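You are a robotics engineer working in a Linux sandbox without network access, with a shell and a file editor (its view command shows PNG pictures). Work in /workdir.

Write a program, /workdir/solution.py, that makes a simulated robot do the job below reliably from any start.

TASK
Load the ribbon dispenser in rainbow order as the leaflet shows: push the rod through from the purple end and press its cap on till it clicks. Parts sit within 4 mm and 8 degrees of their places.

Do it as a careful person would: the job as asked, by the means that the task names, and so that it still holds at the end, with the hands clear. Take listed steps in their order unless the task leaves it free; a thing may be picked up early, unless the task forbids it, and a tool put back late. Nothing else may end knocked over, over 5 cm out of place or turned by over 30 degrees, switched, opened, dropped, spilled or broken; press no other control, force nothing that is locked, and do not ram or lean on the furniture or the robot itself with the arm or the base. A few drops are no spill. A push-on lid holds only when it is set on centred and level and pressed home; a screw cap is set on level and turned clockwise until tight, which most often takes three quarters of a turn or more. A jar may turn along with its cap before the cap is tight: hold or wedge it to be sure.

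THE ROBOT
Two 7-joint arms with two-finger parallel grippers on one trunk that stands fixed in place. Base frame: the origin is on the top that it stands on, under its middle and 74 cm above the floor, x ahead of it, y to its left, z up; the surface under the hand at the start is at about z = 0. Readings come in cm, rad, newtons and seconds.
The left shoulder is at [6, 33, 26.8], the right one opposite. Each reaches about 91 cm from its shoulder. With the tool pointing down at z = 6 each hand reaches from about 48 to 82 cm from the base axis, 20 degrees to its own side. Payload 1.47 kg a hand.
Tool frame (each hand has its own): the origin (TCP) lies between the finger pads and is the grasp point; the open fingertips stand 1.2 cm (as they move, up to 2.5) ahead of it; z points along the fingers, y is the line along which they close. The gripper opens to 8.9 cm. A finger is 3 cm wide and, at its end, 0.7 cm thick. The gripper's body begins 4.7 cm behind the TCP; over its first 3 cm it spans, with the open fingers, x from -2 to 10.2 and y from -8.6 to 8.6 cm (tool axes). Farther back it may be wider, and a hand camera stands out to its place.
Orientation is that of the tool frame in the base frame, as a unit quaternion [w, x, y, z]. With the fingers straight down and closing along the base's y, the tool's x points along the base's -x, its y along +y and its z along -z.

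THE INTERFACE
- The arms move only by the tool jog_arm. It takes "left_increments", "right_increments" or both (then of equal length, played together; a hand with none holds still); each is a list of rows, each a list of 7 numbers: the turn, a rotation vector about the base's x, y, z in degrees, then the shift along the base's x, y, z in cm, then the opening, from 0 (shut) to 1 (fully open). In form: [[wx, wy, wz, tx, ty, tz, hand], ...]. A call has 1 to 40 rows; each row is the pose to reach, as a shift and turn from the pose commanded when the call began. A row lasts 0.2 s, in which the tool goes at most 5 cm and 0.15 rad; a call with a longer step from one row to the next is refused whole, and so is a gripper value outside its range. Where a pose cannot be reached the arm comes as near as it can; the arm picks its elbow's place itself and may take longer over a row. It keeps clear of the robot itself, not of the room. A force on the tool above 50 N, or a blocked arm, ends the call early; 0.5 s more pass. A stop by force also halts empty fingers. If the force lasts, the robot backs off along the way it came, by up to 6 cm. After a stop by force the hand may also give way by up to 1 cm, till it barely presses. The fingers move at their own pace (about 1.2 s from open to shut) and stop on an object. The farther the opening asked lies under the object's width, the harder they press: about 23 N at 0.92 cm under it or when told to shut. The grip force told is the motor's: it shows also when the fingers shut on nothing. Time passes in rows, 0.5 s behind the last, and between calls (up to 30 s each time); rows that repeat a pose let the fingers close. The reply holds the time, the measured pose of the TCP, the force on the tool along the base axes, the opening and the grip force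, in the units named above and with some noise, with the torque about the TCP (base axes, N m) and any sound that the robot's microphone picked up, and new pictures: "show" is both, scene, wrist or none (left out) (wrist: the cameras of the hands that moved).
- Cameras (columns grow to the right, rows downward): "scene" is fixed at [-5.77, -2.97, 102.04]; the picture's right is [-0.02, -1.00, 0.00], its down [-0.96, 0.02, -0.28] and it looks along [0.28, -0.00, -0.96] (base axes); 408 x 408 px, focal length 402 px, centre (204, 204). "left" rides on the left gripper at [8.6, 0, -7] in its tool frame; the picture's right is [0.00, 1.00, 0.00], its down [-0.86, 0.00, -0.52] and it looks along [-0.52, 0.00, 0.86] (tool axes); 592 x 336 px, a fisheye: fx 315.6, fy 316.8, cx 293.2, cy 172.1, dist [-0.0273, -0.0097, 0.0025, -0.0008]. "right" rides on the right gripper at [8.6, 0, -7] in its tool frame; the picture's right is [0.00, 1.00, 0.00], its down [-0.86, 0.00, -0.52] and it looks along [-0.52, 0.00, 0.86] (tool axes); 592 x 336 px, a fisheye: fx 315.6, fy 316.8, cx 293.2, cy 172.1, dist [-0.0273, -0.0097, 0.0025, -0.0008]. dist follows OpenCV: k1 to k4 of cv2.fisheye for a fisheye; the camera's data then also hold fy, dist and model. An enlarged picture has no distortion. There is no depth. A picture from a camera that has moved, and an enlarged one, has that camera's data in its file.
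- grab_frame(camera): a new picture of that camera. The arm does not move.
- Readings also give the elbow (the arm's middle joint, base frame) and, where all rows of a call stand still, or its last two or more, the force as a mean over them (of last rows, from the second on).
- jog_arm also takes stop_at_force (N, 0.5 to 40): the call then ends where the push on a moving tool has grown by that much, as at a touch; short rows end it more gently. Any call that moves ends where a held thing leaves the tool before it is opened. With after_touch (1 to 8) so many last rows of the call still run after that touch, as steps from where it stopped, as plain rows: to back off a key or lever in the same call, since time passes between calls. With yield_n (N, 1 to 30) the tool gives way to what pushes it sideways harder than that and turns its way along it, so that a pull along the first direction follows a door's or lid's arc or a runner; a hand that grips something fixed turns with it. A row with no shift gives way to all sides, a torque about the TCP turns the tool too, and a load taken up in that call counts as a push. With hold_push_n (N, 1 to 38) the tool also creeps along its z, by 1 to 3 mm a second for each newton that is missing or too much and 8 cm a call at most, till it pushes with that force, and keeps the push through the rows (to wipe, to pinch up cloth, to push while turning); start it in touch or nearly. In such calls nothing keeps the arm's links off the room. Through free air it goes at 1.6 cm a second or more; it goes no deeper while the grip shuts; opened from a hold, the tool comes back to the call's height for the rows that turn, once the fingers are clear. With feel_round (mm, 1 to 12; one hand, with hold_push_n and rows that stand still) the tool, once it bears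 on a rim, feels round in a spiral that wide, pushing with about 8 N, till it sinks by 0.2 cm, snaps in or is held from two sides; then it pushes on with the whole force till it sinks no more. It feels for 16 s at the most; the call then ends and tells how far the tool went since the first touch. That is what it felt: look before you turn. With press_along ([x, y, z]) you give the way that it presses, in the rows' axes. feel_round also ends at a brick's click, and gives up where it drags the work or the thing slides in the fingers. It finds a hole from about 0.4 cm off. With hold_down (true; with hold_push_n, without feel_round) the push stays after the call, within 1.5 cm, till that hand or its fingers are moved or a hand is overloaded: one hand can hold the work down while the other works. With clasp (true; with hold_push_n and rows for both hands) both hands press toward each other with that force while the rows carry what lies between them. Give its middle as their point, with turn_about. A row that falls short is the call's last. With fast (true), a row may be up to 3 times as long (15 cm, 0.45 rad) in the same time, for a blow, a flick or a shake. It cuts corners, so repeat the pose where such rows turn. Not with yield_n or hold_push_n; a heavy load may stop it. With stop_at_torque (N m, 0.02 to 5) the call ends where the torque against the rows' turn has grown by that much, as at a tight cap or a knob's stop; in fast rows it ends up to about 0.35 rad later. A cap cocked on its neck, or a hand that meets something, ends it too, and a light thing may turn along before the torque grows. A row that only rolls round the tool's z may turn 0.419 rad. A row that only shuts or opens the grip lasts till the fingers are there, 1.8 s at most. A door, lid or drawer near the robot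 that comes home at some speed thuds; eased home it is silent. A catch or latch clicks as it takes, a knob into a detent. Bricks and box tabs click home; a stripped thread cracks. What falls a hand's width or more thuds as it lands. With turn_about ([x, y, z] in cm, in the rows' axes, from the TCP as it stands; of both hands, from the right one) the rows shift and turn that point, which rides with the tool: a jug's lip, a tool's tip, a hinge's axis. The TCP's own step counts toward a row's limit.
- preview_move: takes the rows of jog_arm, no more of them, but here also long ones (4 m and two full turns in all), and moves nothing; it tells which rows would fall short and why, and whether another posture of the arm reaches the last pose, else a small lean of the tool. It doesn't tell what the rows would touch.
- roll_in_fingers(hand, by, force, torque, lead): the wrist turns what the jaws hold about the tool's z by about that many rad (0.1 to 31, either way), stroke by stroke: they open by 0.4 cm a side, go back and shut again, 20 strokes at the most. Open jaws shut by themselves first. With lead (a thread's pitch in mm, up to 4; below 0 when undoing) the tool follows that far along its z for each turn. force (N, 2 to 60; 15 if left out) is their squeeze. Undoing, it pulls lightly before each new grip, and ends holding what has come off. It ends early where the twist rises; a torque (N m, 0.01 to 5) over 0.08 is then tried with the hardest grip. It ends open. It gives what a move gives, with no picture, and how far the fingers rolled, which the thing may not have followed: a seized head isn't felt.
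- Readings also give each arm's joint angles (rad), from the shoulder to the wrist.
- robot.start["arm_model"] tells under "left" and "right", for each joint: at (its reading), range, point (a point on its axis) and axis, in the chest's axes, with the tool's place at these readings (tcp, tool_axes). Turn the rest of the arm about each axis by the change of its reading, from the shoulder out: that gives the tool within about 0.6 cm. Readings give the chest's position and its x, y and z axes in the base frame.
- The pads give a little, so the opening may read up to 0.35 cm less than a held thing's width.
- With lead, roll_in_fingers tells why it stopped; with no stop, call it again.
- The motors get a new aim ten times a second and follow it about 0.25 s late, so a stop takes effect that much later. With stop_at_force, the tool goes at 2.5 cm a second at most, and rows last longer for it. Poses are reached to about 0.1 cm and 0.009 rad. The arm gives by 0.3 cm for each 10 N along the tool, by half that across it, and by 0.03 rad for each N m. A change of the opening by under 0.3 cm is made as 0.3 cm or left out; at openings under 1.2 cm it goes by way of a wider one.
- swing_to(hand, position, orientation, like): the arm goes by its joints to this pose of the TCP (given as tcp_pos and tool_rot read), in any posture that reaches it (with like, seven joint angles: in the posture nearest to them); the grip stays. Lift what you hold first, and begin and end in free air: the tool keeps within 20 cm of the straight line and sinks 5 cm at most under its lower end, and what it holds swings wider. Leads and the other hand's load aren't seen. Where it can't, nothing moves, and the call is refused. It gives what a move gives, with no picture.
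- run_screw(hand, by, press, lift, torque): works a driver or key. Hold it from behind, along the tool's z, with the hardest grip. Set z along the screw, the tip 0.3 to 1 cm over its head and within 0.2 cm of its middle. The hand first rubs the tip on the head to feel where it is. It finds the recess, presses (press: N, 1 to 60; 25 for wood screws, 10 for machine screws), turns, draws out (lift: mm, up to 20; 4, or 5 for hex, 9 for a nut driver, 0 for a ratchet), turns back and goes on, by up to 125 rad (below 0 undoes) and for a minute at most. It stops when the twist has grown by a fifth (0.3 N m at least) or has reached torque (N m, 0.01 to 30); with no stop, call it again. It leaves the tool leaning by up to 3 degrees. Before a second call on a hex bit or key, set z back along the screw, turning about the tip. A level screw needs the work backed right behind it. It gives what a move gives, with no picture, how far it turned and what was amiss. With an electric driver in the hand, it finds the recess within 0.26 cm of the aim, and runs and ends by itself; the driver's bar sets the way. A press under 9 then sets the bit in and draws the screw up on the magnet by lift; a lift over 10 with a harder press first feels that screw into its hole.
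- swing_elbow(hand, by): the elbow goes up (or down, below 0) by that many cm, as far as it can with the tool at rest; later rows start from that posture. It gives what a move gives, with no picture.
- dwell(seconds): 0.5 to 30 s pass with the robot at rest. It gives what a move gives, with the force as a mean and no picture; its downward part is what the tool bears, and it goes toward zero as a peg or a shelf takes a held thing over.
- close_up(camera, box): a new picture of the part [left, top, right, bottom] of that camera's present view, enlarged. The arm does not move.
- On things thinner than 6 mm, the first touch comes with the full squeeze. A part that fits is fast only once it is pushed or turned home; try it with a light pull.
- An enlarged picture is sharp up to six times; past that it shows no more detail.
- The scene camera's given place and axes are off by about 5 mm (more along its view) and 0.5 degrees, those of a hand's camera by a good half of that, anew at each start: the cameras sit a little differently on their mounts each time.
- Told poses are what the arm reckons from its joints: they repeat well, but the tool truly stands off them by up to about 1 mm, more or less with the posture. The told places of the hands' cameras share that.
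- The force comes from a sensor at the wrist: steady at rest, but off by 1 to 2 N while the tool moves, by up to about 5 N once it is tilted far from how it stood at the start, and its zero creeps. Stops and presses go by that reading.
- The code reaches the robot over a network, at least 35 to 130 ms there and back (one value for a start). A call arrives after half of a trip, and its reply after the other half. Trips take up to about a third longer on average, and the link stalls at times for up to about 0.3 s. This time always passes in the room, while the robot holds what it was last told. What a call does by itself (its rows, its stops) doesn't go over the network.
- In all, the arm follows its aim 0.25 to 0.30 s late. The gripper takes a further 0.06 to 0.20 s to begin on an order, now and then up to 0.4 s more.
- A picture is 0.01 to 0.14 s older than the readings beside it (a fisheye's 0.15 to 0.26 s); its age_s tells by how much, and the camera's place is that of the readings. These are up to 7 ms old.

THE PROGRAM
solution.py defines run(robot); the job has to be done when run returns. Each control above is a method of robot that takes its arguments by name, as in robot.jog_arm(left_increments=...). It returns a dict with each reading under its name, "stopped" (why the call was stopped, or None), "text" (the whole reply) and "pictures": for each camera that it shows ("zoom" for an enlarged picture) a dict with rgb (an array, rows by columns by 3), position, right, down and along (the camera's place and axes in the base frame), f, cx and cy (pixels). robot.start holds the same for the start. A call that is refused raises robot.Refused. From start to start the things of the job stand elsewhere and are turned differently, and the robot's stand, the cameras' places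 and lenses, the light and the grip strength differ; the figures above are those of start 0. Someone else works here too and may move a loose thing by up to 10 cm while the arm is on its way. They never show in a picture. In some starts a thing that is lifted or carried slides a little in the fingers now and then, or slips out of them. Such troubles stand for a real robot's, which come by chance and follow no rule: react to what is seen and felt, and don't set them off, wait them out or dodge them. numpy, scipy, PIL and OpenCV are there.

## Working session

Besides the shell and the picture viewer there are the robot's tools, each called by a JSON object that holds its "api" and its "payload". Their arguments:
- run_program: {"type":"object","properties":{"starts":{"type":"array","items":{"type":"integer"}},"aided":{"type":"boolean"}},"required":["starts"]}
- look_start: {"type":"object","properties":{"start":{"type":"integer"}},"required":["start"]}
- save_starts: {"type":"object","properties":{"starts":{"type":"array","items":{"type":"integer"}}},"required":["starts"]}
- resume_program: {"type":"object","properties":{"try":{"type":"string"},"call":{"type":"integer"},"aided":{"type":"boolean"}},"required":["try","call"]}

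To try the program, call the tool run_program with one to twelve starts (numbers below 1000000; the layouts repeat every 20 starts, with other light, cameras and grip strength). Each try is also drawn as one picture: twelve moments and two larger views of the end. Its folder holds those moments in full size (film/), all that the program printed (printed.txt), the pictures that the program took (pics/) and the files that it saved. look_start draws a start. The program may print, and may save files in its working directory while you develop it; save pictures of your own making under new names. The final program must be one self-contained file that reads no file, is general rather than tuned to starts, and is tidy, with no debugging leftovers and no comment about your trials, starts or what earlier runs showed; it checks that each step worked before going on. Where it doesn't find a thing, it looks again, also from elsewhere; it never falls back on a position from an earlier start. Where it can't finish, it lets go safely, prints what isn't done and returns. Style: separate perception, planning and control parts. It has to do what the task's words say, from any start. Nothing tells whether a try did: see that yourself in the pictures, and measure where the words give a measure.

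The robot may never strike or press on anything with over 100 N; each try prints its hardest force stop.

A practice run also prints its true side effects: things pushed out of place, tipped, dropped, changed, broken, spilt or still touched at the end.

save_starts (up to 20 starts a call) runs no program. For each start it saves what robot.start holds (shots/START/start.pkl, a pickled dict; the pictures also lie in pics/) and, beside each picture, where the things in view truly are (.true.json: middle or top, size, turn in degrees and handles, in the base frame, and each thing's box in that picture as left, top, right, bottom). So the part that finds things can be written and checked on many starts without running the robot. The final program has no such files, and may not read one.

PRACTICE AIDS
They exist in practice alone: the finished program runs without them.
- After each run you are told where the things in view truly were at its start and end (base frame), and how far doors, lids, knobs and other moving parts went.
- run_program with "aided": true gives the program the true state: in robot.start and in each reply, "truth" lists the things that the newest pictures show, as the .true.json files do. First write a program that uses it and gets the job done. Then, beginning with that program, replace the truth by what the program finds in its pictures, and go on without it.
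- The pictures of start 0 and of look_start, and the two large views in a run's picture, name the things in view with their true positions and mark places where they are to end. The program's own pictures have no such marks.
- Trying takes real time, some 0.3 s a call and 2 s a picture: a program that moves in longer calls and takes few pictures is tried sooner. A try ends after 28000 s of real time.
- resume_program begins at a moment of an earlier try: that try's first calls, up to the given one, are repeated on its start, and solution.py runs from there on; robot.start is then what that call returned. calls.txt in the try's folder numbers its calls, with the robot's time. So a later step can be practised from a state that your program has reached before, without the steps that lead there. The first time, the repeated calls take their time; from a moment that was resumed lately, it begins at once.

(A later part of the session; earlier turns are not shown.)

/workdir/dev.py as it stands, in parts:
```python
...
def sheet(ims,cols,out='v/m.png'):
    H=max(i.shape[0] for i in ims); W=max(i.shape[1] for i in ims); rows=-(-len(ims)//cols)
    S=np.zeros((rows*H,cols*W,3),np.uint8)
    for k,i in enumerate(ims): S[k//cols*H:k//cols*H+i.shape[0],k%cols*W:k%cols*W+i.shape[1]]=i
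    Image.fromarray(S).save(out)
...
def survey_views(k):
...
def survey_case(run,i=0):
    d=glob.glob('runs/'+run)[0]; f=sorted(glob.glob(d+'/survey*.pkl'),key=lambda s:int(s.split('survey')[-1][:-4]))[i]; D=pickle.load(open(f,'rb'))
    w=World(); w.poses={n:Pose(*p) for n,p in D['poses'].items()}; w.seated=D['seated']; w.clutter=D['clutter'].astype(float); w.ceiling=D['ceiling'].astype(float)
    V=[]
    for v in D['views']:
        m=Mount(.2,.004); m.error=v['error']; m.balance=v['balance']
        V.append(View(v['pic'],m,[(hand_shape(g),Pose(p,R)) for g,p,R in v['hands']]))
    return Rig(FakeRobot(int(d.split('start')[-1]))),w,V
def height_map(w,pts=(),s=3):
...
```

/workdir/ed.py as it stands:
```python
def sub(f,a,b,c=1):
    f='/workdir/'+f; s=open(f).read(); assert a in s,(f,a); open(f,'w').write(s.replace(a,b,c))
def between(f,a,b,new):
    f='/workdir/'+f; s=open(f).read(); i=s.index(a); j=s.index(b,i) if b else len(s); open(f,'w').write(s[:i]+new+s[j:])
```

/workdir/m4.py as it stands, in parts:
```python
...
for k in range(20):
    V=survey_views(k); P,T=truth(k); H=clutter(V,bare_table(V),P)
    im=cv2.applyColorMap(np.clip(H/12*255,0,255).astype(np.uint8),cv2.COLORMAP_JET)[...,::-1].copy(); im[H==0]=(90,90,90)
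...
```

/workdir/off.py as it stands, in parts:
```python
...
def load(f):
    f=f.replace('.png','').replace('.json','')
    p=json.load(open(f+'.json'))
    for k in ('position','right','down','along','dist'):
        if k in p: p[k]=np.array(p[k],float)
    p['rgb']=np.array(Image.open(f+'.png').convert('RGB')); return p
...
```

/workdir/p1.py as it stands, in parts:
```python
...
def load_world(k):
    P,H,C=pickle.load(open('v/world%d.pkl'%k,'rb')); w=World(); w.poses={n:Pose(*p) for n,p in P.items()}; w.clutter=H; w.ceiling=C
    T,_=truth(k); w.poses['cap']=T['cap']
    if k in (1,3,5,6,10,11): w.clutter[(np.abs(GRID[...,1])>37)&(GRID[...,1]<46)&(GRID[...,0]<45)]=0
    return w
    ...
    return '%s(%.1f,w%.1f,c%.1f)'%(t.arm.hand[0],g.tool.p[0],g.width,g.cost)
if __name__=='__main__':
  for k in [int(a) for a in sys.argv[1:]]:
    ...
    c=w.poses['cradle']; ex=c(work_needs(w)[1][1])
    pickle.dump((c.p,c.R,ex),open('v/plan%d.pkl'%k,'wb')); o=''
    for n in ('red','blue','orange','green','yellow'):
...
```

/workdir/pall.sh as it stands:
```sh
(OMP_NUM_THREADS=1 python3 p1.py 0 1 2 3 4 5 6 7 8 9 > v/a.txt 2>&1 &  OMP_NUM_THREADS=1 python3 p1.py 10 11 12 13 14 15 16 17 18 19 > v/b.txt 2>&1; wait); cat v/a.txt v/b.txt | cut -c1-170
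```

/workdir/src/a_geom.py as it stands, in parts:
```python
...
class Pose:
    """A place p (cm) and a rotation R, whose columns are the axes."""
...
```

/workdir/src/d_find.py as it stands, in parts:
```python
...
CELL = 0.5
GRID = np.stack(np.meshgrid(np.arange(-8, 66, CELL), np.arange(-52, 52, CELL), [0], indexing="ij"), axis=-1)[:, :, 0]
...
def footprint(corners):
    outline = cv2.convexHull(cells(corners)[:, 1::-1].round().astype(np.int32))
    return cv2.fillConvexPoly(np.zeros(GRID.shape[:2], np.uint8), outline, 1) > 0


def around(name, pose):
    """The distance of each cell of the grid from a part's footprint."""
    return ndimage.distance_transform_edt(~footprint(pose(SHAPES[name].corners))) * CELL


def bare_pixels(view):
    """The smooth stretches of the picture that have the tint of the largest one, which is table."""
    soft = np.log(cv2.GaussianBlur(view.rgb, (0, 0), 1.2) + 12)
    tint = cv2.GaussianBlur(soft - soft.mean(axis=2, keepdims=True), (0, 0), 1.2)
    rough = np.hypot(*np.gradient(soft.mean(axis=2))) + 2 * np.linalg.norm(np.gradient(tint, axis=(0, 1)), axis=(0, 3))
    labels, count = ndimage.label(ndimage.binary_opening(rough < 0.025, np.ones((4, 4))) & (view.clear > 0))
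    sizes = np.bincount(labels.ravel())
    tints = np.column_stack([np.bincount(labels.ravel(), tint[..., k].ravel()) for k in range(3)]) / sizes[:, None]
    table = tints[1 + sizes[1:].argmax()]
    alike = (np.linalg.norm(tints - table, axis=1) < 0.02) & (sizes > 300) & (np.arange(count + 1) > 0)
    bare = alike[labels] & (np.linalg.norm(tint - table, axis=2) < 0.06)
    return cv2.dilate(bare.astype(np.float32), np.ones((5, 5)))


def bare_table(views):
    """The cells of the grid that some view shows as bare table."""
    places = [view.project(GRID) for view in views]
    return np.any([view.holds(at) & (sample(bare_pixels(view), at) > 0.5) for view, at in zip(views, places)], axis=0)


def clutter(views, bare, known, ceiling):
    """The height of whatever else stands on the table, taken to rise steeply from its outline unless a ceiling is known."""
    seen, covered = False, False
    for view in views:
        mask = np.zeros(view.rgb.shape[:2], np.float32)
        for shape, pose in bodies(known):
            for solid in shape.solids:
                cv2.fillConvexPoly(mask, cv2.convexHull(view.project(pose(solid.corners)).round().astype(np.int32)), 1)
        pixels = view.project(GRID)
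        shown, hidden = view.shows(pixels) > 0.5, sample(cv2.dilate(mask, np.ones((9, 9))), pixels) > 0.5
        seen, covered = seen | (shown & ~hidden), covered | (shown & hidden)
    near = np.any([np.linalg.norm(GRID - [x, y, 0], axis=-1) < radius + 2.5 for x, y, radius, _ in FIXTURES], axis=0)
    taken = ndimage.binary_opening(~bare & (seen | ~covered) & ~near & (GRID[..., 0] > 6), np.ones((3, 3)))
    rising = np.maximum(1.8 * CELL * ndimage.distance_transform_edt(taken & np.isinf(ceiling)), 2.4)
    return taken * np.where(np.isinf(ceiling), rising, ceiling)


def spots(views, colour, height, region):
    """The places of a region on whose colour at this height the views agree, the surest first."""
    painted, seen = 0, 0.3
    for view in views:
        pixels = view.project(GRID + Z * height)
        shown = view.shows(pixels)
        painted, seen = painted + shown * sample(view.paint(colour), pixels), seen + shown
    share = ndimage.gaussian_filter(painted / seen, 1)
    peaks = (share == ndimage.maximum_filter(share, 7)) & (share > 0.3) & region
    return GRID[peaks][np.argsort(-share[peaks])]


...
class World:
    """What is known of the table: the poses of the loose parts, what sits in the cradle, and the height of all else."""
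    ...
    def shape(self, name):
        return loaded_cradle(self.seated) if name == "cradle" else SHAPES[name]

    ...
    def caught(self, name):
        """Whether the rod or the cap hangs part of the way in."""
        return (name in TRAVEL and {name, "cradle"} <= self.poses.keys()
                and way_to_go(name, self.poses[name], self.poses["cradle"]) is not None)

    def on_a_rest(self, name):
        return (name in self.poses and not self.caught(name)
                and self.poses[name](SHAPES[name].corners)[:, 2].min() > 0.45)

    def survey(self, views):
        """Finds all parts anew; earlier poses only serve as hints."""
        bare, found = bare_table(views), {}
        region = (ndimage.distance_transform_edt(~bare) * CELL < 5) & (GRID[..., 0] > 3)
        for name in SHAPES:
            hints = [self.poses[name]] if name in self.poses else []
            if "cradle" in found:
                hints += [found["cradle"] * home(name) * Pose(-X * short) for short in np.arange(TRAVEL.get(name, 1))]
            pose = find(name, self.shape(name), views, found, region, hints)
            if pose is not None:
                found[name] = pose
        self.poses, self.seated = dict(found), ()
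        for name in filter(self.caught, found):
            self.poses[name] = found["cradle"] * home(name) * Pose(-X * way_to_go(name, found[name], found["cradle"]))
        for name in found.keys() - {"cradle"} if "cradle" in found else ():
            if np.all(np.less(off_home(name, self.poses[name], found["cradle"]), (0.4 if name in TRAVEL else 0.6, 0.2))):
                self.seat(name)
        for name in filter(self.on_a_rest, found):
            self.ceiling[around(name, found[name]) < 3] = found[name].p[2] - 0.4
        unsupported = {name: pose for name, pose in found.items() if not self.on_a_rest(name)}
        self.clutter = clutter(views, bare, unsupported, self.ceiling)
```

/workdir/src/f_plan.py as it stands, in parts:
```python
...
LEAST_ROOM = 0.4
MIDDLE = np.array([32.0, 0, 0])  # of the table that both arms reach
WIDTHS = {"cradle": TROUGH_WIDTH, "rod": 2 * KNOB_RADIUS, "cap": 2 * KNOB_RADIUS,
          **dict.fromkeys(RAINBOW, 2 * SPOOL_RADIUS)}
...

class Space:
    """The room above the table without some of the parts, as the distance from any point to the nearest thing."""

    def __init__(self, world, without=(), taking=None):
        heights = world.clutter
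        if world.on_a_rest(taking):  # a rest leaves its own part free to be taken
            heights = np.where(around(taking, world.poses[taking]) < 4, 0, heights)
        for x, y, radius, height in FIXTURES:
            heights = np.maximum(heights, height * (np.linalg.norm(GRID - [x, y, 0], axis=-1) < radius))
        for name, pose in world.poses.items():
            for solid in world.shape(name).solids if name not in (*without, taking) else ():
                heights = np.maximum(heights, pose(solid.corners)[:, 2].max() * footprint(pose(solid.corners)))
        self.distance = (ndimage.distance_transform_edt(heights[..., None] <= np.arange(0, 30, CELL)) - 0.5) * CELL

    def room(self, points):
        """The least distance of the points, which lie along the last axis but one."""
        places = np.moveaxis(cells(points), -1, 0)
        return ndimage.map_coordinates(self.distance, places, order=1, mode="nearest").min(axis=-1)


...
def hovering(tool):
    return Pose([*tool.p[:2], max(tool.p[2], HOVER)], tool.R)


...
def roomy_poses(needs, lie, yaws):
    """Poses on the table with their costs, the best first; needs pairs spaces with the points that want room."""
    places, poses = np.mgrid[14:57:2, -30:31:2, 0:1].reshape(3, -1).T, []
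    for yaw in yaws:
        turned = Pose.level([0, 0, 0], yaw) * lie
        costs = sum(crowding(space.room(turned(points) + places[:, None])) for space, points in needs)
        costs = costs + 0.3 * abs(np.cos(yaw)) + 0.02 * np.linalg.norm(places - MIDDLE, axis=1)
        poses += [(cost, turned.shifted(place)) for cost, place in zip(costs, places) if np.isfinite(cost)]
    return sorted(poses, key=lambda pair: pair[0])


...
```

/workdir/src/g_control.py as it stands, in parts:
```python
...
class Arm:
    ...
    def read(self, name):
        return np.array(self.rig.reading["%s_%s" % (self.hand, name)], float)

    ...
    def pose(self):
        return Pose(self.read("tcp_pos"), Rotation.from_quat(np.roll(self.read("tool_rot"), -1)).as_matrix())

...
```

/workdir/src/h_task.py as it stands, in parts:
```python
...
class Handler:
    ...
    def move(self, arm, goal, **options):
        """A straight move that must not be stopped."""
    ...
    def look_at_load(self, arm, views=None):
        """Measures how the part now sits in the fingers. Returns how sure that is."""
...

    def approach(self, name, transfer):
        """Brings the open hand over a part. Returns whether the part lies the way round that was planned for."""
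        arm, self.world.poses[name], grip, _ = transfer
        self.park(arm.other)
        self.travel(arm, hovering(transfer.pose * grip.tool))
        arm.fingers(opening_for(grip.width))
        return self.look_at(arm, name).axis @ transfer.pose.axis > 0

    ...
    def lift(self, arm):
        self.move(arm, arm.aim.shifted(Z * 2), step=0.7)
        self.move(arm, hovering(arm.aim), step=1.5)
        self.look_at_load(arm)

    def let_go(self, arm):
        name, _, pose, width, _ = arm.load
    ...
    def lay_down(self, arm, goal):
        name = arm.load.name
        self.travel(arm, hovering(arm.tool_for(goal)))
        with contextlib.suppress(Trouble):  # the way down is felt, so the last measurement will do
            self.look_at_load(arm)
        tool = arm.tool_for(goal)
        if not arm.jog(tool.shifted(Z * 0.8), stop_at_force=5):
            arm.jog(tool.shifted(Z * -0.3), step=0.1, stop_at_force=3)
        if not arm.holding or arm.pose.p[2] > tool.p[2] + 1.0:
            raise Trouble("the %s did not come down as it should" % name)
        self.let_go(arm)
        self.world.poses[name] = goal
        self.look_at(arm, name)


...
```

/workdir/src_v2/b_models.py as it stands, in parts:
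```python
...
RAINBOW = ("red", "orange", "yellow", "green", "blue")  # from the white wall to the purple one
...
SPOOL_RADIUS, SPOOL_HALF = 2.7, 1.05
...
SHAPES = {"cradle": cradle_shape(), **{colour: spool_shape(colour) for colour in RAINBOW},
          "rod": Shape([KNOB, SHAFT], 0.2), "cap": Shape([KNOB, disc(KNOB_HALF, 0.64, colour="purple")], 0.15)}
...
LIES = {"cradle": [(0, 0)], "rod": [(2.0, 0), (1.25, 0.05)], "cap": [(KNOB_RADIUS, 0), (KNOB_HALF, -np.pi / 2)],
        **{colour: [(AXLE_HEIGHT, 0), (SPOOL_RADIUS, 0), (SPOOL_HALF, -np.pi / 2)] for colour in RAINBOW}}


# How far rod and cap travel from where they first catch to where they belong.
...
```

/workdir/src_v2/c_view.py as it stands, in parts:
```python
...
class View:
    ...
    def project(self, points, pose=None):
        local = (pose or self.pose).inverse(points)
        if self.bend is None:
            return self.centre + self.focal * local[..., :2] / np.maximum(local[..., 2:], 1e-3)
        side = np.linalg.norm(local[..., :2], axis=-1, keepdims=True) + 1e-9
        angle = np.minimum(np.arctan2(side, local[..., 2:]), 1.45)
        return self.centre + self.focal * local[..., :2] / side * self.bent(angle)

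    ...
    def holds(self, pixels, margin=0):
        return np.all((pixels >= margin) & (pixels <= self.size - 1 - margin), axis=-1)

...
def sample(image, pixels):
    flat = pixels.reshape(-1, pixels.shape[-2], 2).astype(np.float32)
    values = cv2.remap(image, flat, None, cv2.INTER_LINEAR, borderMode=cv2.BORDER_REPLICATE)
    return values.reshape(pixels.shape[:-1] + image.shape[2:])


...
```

```bash
cd /workdir && cat > /tmp/e3.py <<'EOF'
import sys; sys.path.insert(0,'/workdir')
from ed import *
sub('src/d_find.py','''    """The height of whatever else stands on the table, taken to rise steeply from its outline unless a ceiling is known."""''',
'''    """The height of whatever else stands on the table. Unless a ceiling is known, it is taken to rise steeply away
    from the robot, with sheer sides.""" '''.rstrip())
sub('src/d_find.py','''    rising = np.maximum(1.8 * CELL * ndimage.distance_transform_edt(taken & np.isinf(ceiling)), 2.4)
''','''    depth = np.array(list(itertools.accumulate(taken & np.isinf(ceiling), lambda run, row: (run + 1) * row)))
    rising = np.maximum(1.8 * CELL * ndimage.maximum_filter1d(depth.astype(float), 13, axis=1), 2.4)
''')
sub('src/f_plan.py','''        heights = world.clutter
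''','''        heights = np.where(GRID[..., 0] > FAR_EDGE, 30, world.clutter)
''')
sub('src/f_plan.py','''pose(solid.corners)[:, 2].max() * footprint(pose(solid.corners)))''','''roof(solid, pose))''')
sub('src/f_plan.py','''class Space:''','''def roof(solid, pose):
    """The height of a solid's top over the cells of the grid."""
    corners, heights = pose(solid.corners), np.zeros(GRID.shape[:2])
    inside, normals = footprint(corners), solid.planes[:, :3] @ pose.R.T
    upward = normals[:, 2] > 0.4
    tops = ((pose.p - GRID[inside]) @ normals[upward].T - solid.planes[upward, 3]) / normals[upward, 2]
    heights[inside] = tops.min(axis=1, initial=corners[:, 2].max())
    return heights


class Space:''')
sub('src/f_plan.py','''MIDDLE = np.array([32.0, 0, 0])  # of the table that both arms reach
''','''MIDDLE, FAR_EDGE = np.array([32.0, 0, 0]), 63.0  # of the table as far as it is surveyed
''')
sub('src/f_plan.py','''np.mgrid[14:57:2,''','''np.mgrid[14:51:2,''')
sub('src/f_plan.py','''0.02 * np.linalg.norm(places - MIDDLE, axis=1)''','''0.02 * np.linalg.norm((places - MIDDLE) * [2, 1, 0], axis=1)''')
sub('src/h_task.py','''        self.move(arm, hovering(arm.aim), step=1.5)
        self.look_at_load(arm)

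''','''        self.move(arm, hovering(arm.aim), step=1.5)
        self.follow_load(arm)

''')
sub('src/h_task.py','''        with contextlib.suppress(Trouble):  # the way down is felt, so the last measurement will do
            self.look_at_load(arm)
''','''        self.follow_load(arm)
''')
sub('src/h_task.py','''    def approach(''','''    def follow_load(self, arm):
        """The same where the last measurement will do if the picture tells too little."""
        try:
            self.look_at_load(arm)
        except Trouble:
            if not arm.holding:
                raise

    def approach(''')
EOF
python3 /tmp/e3.py && ./mk.sh t_debug.py && (OMP_NUM_THREADS=1 python3 f1.py 0 1 2 3 4 5 6 7 8 9 > v/f1a.txt 2>&1 & OMP_NUM_THREADS=1 python3 f1.py 10 11 12 13 14 15 16 17 18 19 > v/f1b.txt 2>&1; wait); cat v/f1a.txt v/f1b.txt | cut -c1-170; sed -i "s/if k in (1,3,5,6,10,11)/if k in (3,10,11)/" p1.py
```

```text
0 6 19.7 cra 0.11/-0 | red 0.06/-1 | ora 0.16/0 | yel 0.30/1 | gre 0.11/-1 | blu 0.09/-0 | rod 0.17/-4 | cap 0.17/2
1 6 23.5 cra 0.10/-1 | red 0.17/-3 | ora 0.20/-3 | yel 0.18/-2 | gre 0.22/-2 | blu 0.17/-3 | rod 0.26/-3 | cap 0.26/-1
2 6 26.5 cra 0.16/0 | red 0.09/2 | ora 0.14/2 | yel 0.20/-0 | gre 0.13/1 | blu 0.10/1 | rod 0.16/1 | cap 0.15/1
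3 4 18.1 cra 0.19/0 | red 0.23/0 | ora 0.24/1 | yel 0.24/0 | gre 0.24/1 | blu 0.25/0 | rod 0.29/-2 | cap 0.27/1
4 6 25.1 cra 0.17/-1 | red 0.23/2 | ora 0.16/2 | yel 0.32/1 | gre 0.12/2 | blu 0.15/2 | rod 0.27/-0 | cap 0.16/3
5 6 24.8 cra 0.15/-0 | red 0.15/0 | ora 0.20/1 | yel 0.15/1 | gre 0.11/2 | blu 0.14/0 | rod 0.35/-0 | cap 0.29/2
6 6 24.4 cra 0.23/0 | red 0.28/2 | ora 0.31/2 | yel 0.30/1 | gre 0.24/2 | blu 0.25/3 | rod 0.34/-1 | cap 0.29/5
7 6 22.8 cra 0.05/-0 | red 0.14/0 | ora 0.20/1 | yel 0.15/-0 | gre 0.26/0 | blu 0.17/0 | rod 0.17/-0 | cap 0.27/0
8 6 20.7 cra 0.08/0 | red 0.09/1 | ora 0.07/0 | yel 0.07/-0 | gre 0.06/0 | blu 0.07/-0 | rod 0.10/0 | cap 0.10/0
9 6 16.2 cra 0.24/0 | red 0.17/2 | ora 0.11/2 | yel 0.24/1 | gre 0.19/2 | blu 0.12/2 | rod 0.25/-2 | cap 0.16/1
10 4 17.3 cra 0.16/-1 | red 0.18/2 | ora 0.18/3 | yel 0.29/2 | gre 0.14/3 | blu 0.16/2 | rod 0.16/0 | cap 0.08/0
11 4 16.9 cra 0.20/-0 | red 0.28/1 | ora 0.39/-1 | yel 0.30/0 | gre 0.31/1 | blu 0.30/1 | rod 0.25/0 | cap 0.28/1
12 6 22.4 cra 0.15/-0 | red 0.21/0 | ora 0.20/-0 | yel 0.27/0 | gre 0.19/0 | blu 0.18/-0 | rod 0.25/1 | cap 0.40/1
13 6 27.6 cra 0.10/0 | red 0.08/-1 | ora 0.13/-1 | yel 0.14/-0 | gre 0.11/-1 | blu 0.10/-1 | rod 0.12/0 | cap 0.16/0
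14 6 26.4 cra 0.19/-0 | red 0.17/3 | ora 0.23/4 | yel 0.20/2 | gre 0.18/2 | blu 0.24/3 | rod 0.16/1 | cap 0.18/0
15 6 26.7 cra 0.08/0 | red 0.06/1 | ora 0.08/1 | yel 0.13/1 | gre 0.09/1 | blu 0.06/1 | rod 0.05/-1 | cap 0.09/1
16 6 21.8 cra 0.25/-0 | red 0.15/-0 | ora 0.16/-1 | yel 0.20/-0 | gre 0.20/-0 | blu 0.14/-1 | rod 0.23/-2 | cap 0.18/1
17 6 24.8 cra 0.27/0 | red 0.12/-1 | ora 0.26/-2 | yel 0.24/-2 | gre 0.20/-1 | blu 0.21/-1 | rod 0.40/-0 | cap 0.44/-2
18 6 20.5 cra 0.38/-0 | red 0.09/4 | ora 0.15/3 | yel 0.17/3 | gre 0.16/4 | blu 0.14/4 | rod 0.35/-1 | cap 0.15/5
19 6 17.8 cra 0.26/0 | red 0.18/-2 | ora 0.22/-2 | yel 0.24/-2 | gre 0.22/-1 | blu 0.21/-2 | rod 0.26/0 | cap 0.32/2
```

```bash
cd /workdir && bash pall.sh; cat > p4.py <<'EOF'
exec(open('p1.py').read().split("if __name__")[0])
ims=[]
for k in range(20):
    w=load_world(k); c,R,ex=pickle.load(open('v/plan%d.pkl'%k,'rb')) if glob.glob('v/plan%d.pkl'%k) else (0,0,np.zeros((1,3)))
    im=height_map(w,[ex[::4]],s=2); cv2.putText(im,str(k),(5,20),0,0.7,(0,0,255),2); ims.append(im[:,20:-20])
sheet(ims,5)
EOF
python3 p4.py
```

```text
0 19 cradle r(-4.0,w6.0,c1.0) n60 15s | 42,6,105 room 3.2 4.0 | rrrrr | rod ok | cap ok
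1 20 cradle r(0.0,w6.0,c0.0) n2 10s | 34,-20,135 room 3.1 0.9 | lllll | rod reloc 60 r(6.7,w0.8,c0.5) | cap reloc 60 r(0.0,w2.6,c0.0)
2 28 cradle l(0.0,w6.0,c0.0) n60 20s | 30,6,-90 room 5.8 3.6 | llNll | rod reloc 60 r(0.0,w2.4,c0.0) | cap reloc 60 l(-1.1,w2.4,c0.9)
3 20 cradle r(0.0,w6.0,c0.0) n51 16s | 38,-20,-105 room 4.2 3.2 | llllr | rod ok | cap ok
4 18 cradle l(0.0,w6.0,c0.0) n6 11s | 46,22,-90 room 0.8 1.9 | lrllr | rod ok | cap reloc 60 l(0.0,w2.4,c0.0)
5 26 cradle l(0.0,w6.0,c0.0) n60 17s | 34,-8,90 room 4.2 4.0 | llllr | rod reloc 60 r(6.5,w0.8,c0.4) | cap ok
6 22 cradle l(-0.5,w6.0,c0.5) n18 13s | 30,-16,90 room 4.0 1.9 | llllr | rod reloc 60 NONE | cap reloc 60 r(0.0,w2.4,c0.0)
7 24 cradle r(0.0,w6.0,c0.0) n30 19s | 30,-20,90 room 6.0 1.5 | lllll | rod ok | cap ok
8 5 stay | rlllr | rod ok | cap ok
9 23 cradle r(0.0,w6.0,c0.0) n22 15s | 30,-12,75 room 6.1 2.5 | lllll | rod ok | cap reloc 60 l(0.0,w2.6,c0.9)
10 21 cradle l(0.0,w6.0,c0.0) n16 14s | 34,18,-135 room 4.3 2.1 | rrlrr | rod ok | cap reloc 60 l(0.4,w2.4,c0.3)
11 21 cradle r(0.0,w6.0,c0.0) n48 17s | 30,-18,90 room 5.8 4.1 | rlllr | rod ok | cap ok
12 21 cradle l(-4.0,w6.0,c1.0) n9 15s | 42,22,-90 room 2.2 2.4 | lrllr | rod ok | cap reloc 60 r(0.7,w2.4,c0.5)
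13 15 cradle r(0.0,w6.0,c0.0) n2 11s | 32,-20,135 room 3.7 1.2 | llllr | rod ok | cap ok
14 23 cradle r(0.0,w6.0,c0.0) n44 19s | 28,-8,90 room 3.2 1.3 | rrllr | rod ok | cap ok
15 21 cradle r(0.0,w6.0,c0.0) n8 16s | 26,-14,90 room 3.2 1.2 | llllr | rod ok | cap ok
16 25 cradle r(0.0,w6.0,c0.0) n19 18s | 26,10,-90 room 2.8 1.0 | llllr | rod ok | cap reloc 60 r(0.0,w2.4,c0.0)
17 24 cradle l(0.0,w6.0,c0.0) n60 19s | 32,-12,90 room 3.8 3.4 | llllr | rod ok | cap ok
18 ['cradle NONE n6 15s']
19 24 cradle l(0.5,w6.0,c0.5) n14 17s | 36,18,-135 room 3.6 1.8 | rrlrr | rod ok | cap reloc 60 l(0.2,w2.4,c0.2)
```

View /workdir/v/m.png

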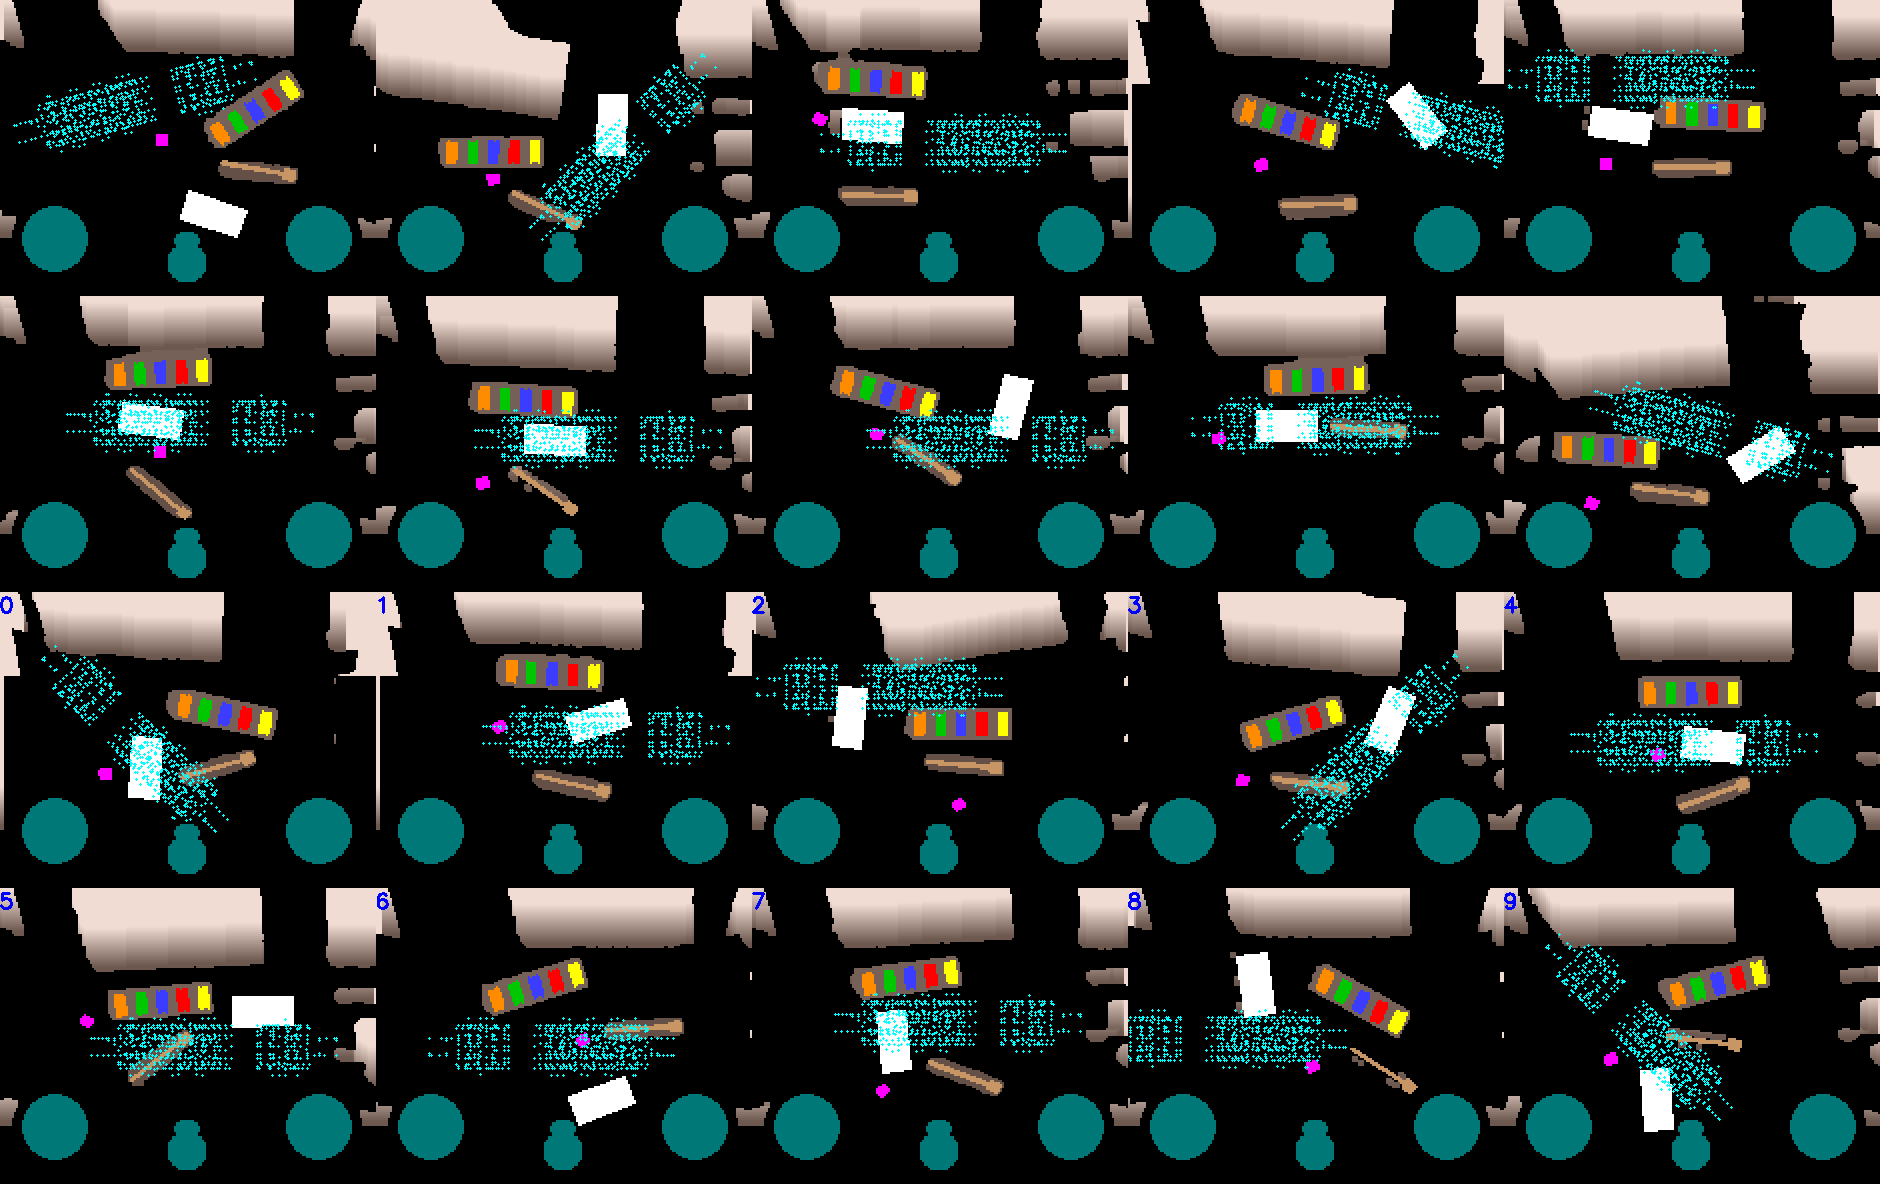

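```bash
cd /workdir && cat > /tmp/e4.py <<'EOF'
import sys; sys.path.insert(0,'/workdir')
from ed import *
sub('src/d_find.py','def bare_pixels(view):','@functools.lru_cache(16)\ndef bare_pixels(view):')
between('src/d_find.py','def bare_table(views):','def clutter(','''def looked_through(views, points):
    """The points through which some view sees bare table."""
    places = [view.project(points) for view in views]
    return np.any([view.holds(at) & (sample(bare_pixels(view), at) > 0.5) for view, at in zip(views, places)], axis=0)


''')
sub('src/d_find.py','bare_table(views), {}','looked_through(views, GRID), {}')
sub('src/d_find.py','''    return taken * np.where(np.isinf(ceiling), rising, ceiling)
''','''    heights, levels = taken * np.where(np.isinf(ceiling), rising, ceiling), np.arange(30.0)[:, None]
    filled = ~looked_through(views, GRID[taken] + levels[..., None] * Z) & (levels < heights[taken])
    heights[taken] = np.minimum(heights[taken], np.max(filled * levels, axis=0) + 1.5)
    return heights
''')
sub('src/d_find.py','''it is taken to rise steeply away
    from the robot, with sheer sides.''','''it is taken to rise steeply away
    from the robot, with sheer sides, except where a view looks over it.''')
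EOF
python3 /tmp/e4.py && ./mk.sh t_debug.py && cat > f2.py <<'EOF'
# redo only the clutter of the stored worlds
exec(open('dev.py').read())
ims=[]
for k in range(20):
    g=[f for f in sorted(glob.glob('runs/*_start%d/survey*.pkl'%k)) if int(f.split('/')[1][:3])>=21]
    V=survey_case(g[0].split('/')[1])[2] if g else survey_views(k)
    P,H,C=pickle.load(open('v/world%d.pkl'%k,'rb')); w=World(); w.poses={n:Pose(*p) for n,p in P.items()}; w.ceiling=C
    w.clutter=clutter(V,looked_through(V,GRID),{n:p for n,p in w.poses.items() if not w.on_a_rest(n)},C)
    pickle.dump((P,w.clutter,C),open('v/world%d.pkl'%k,'wb'))
    if k in (1,2,4,6,13,18):
        im=height_map(w,s=3); m=cv2.resize(w.clutter,None,fx=3,fy=3,interpolation=cv2.INTER_NEAREST)[::-1,::-1]
        col=cv2.applyColorMap(np.clip(m*10,0,255).astype(np.uint8),cv2.COLORMAP_JET)[...,::-1]; im[m>4]=col[m>4]; ims.append(im)
sheet(ims,3)
EOF
python3 f2.py
```

```text
(no output)
```

View /workdir/v/m.png

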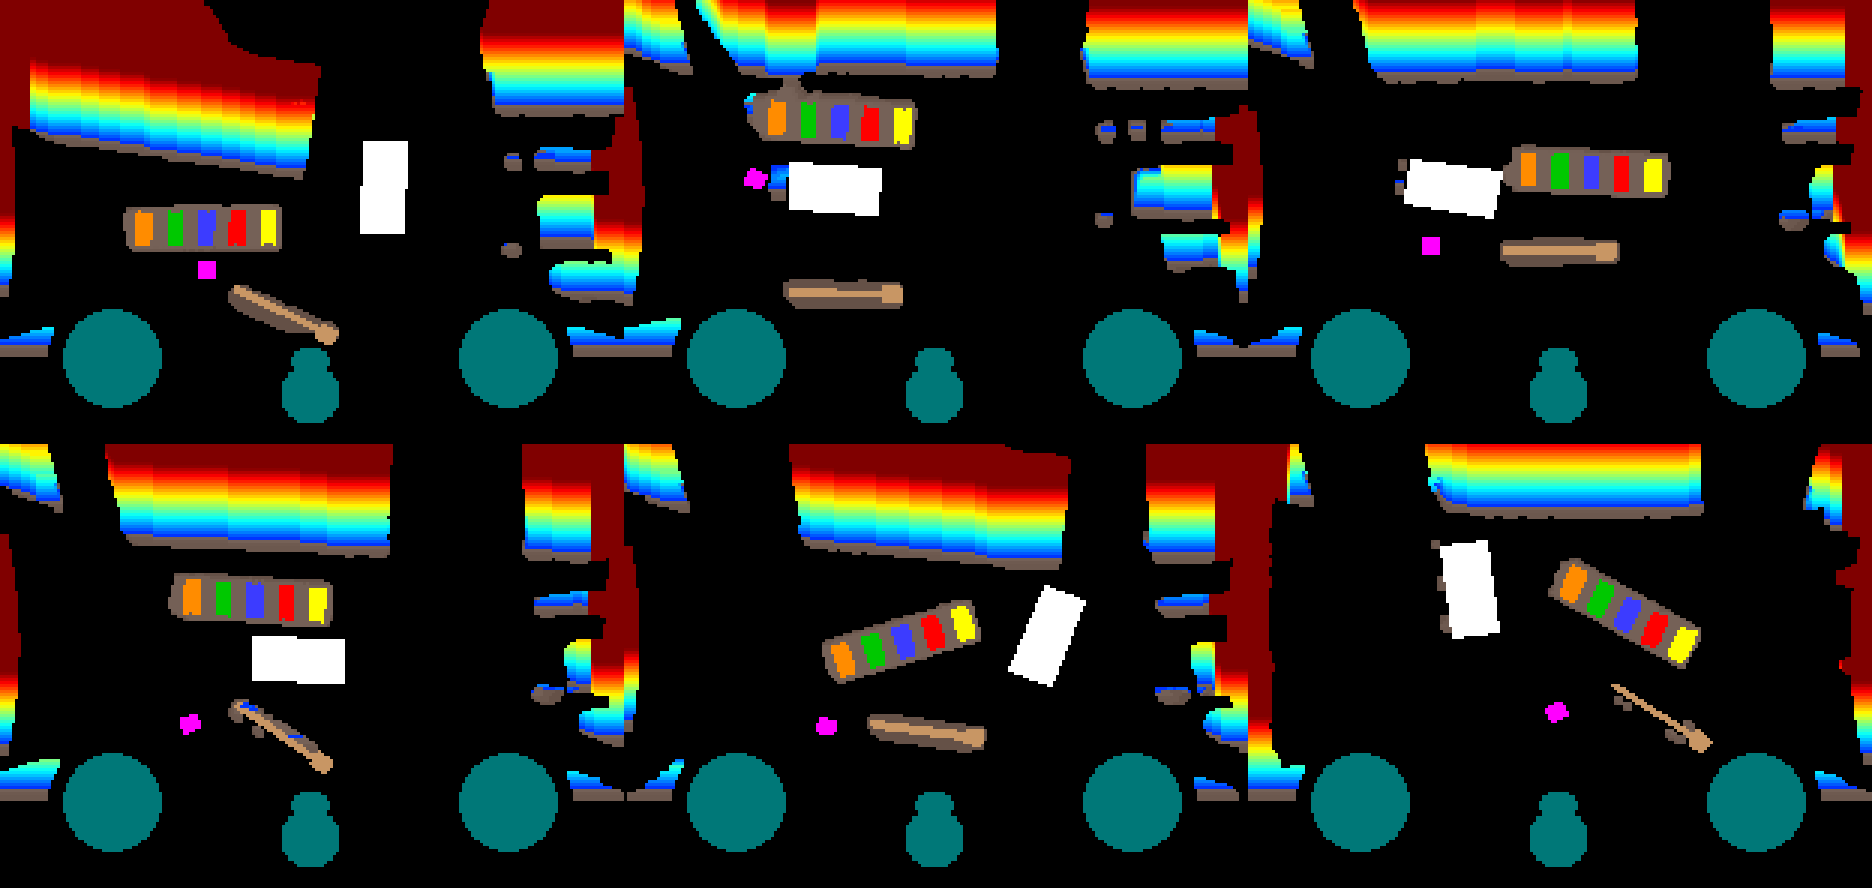

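```bash
cd /workdir && cat > /tmp/e5.py <<'EOF'
import sys; sys.path.insert(0,'/workdir')
from ed import *
sub('src/d_find.py','@functools.lru_cache(16)\ndef bare_pixels(view):','def bare_pixels(view):')
between('src/d_find.py','def looked_through(','def clutter(','''def bare_table(views):
    """The cells of the grid that some view shows as bare table."""
    places = [view.project(GRID) for view in views]
    return np.any([view.holds(at) & (sample(bare_pixels(view), at) > 0.5) for view, at in zip(views, places)], axis=0)


def rising(taken):
    """A likely bound on the height of unknown things: they rise steeply from their outline, and the large ones
    lean away from the robot and have sheer sides."""
    large = ndimage.maximum_filter(ndimage.minimum_filter(taken, 21), 31) & taken
    depth = np.array(list(itertools.accumulate(large, lambda run, row: (run + 1.0) * row)))
    depth = np.maximum(large * ndimage.maximum_filter1d(depth, 9, axis=1), ndimage.distance_transform_edt(taken))
    return np.maximum(1.8 * CELL * depth, 2.4)


''')
between('src/d_find.py','''    """The height of whatever else''','    seen, covered = False','''    """The height of whatever else stands on the table, as far as no ceiling is known for it."""
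''')
between('src/d_find.py','''    depth = np.array(list(itertools.accumulate(taken &''','def spots(','''    return taken * np.where(np.isinf(ceiling), rising(taken & np.isinf(ceiling)), ceiling)


''')
sub('src/d_find.py','looked_through(views, GRID), {}','bare_table(views), {}')
between('src/d_find.py','        return (name in self.poses and not self.caught(name)','    def survey(','''        return (name in self.poses and not self.caught(name)
                and self.poses[name](SHAPES[name].middle)[2] > ABOVE_TABLE.get(name, np.inf))

''')
sub('src/b_models.py','''(SPOOL_HALF, -np.pi / 2)] for colour in RAINBOW}}

''','''(SPOOL_HALF, -np.pi / 2)] for colour in RAINBOW}}
ABOVE_TABLE = {"rod": 1.45, **dict.fromkeys(RAINBOW, 3.45)}  # a part whose middle is higher lies on something
''')
sub('src/d_find.py','''= found[name].p[2] - 0.4''','''= LIES[name][0][0] - 0.4''')
sub('f2.py','looked_through(V,GRID)','bare_table(V)')
sub('f2.py',"w.ceiling=C\n","w.ceiling=C=np.full(C.shape,np.inf)\n    for n in filter(w.on_a_rest,w.poses): C[around(n,w.poses[n])<3]=LIES[n][0][0]-0.4\n    print(k,w.poses['rod'](SHAPES['rod'].middle)[2].round(2),end='; ')\n")
EOF
python3 /tmp/e5.py && ./mk.sh t_debug.py && python3 f2.py && bash pall.sh
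```

```text
0 1.49; 1 1.39; 2 1.6; 3 1.88; 4 1.82; 5 1.68; 6 1.79; 7 1.89; 8 1.99; 9 1.92; 10 1.89; 11 1.48; 12 1.46; 13 1.74; 14 2.13; 15 1.99; 16 1.48; 17 1.86; 18 1.33; 19 1.32; 0 33 cradle r(-4.0,w6.0,c1.0) n60 25s | 42,12,90 room 4.8 4.4 | rrrrr | rod ok | cap ok
1 34 cradle r(0.0,w6.0,c0.0) n3 24s | 32,-20,135 room 4.3 0.9 | lllll | rod reloc 60 NONE | cap reloc 60 r(0.0,w2.6,c0.0)
2 32 cradle l(0.0,w6.0,c0.0) n60 21s | 30,6,-90 room 5.8 4.9 | lllll | rod reloc 60 r(0.0,w2.4,c0.0) | cap ok
3 28 cradle r(0.0,w6.0,c0.0) n51 21s | 38,-20,-105 room 4.2 3.2 | llllr | rod ok | cap ok
4 16 cradle r(0.0,w6.0,c0.0) n11 12s | 48,-24,90 room 2.2 1.1 | rrrrr | rod ok | cap ok
5 21 cradle l(0.0,w6.0,c0.0) n60 14s | 34,-8,90 room 4.2 4.0 | llllr | rod reloc 60 r(6.5,w0.8,c0.4) | cap ok
6 33 cradle l(-0.5,w6.0,c0.5) n44 18s | 30,-16,90 room 4.0 2.8 | llllr | rod reloc 60 l(4.2,w0.8,c0.4) | cap reloc 60 l(0.4,w2.4,c0.3)
7 41 cradle r(0.0,w6.0,c0.0) n48 35s | 30,-22,90 room 6.2 1.8 | lllll | rod ok | cap ok
8 7 stay | rlllr | rod ok | cap ok
9 36 cradle r(0.0,w6.0,c0.0) n27 26s | 30,-12,75 room 6.1 2.5 | lllll | rod ok | cap reloc 60 l(0.0,w2.6,c0.9)
10 38 cradle l(0.0,w6.0,c0.0) n16 26s | 34,18,-135 room 4.3 1.7 | rrlrr | rod ok | cap reloc 60 l(0.4,w2.4,c0.3)
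11 34 cradle r(0.0,w6.0,c0.0) n48 28s | 30,-18,90 room 5.8 4.1 | rlllr | rod ok | cap ok
12 33 cradle l(-4.0,w6.0,c1.0) n31 25s | 42,28,-90 room 2.2 2.4 | lrlll | rod ok | cap reloc 60 r(0.7,w2.4,c0.5)
13 22 cradle r(0.0,w6.0,c0.0) n7 17s | 32,-20,135 room 3.7 1.2 | llllr | rod ok | cap ok
14 23 cradle r(0.0,w6.0,c0.0) n54 19s | 30,-24,90 room 3.7 3.4 | rrllr | rod ok | cap ok
15 18 cradle r(0.0,w6.0,c0.0) n11 14s | 26,-14,90 room 3.2 1.2 | llllr | rod ok | cap ok
16 30 cradle r(0.0,w6.0,c0.0) n27 18s | 28,30,-90 room 3.0 3.1 | llllr | rod ok | cap reloc 60 r(0.0,w2.4,c0.0)
17 32 cradle l(0.0,w6.0,c0.0) n60 26s | 32,-12,90 room 3.8 3.4 | llllr | rod ok | cap ok
18 37 cradle l(0.5,w6.0,c0.5) n34 25s | 28,30,-90 room 2.6 3.8 | lrrrr | rod reloc 60 r(9.0,w0.8,c1.0) | cap reloc 60 l(0.0,w2.6,c0.0)
19 34 cradle l(0.5,w6.0,c0.5) n46 28s | 34,22,105 room 4.5 0.9 | rrlrr | rod ok | cap ok
```

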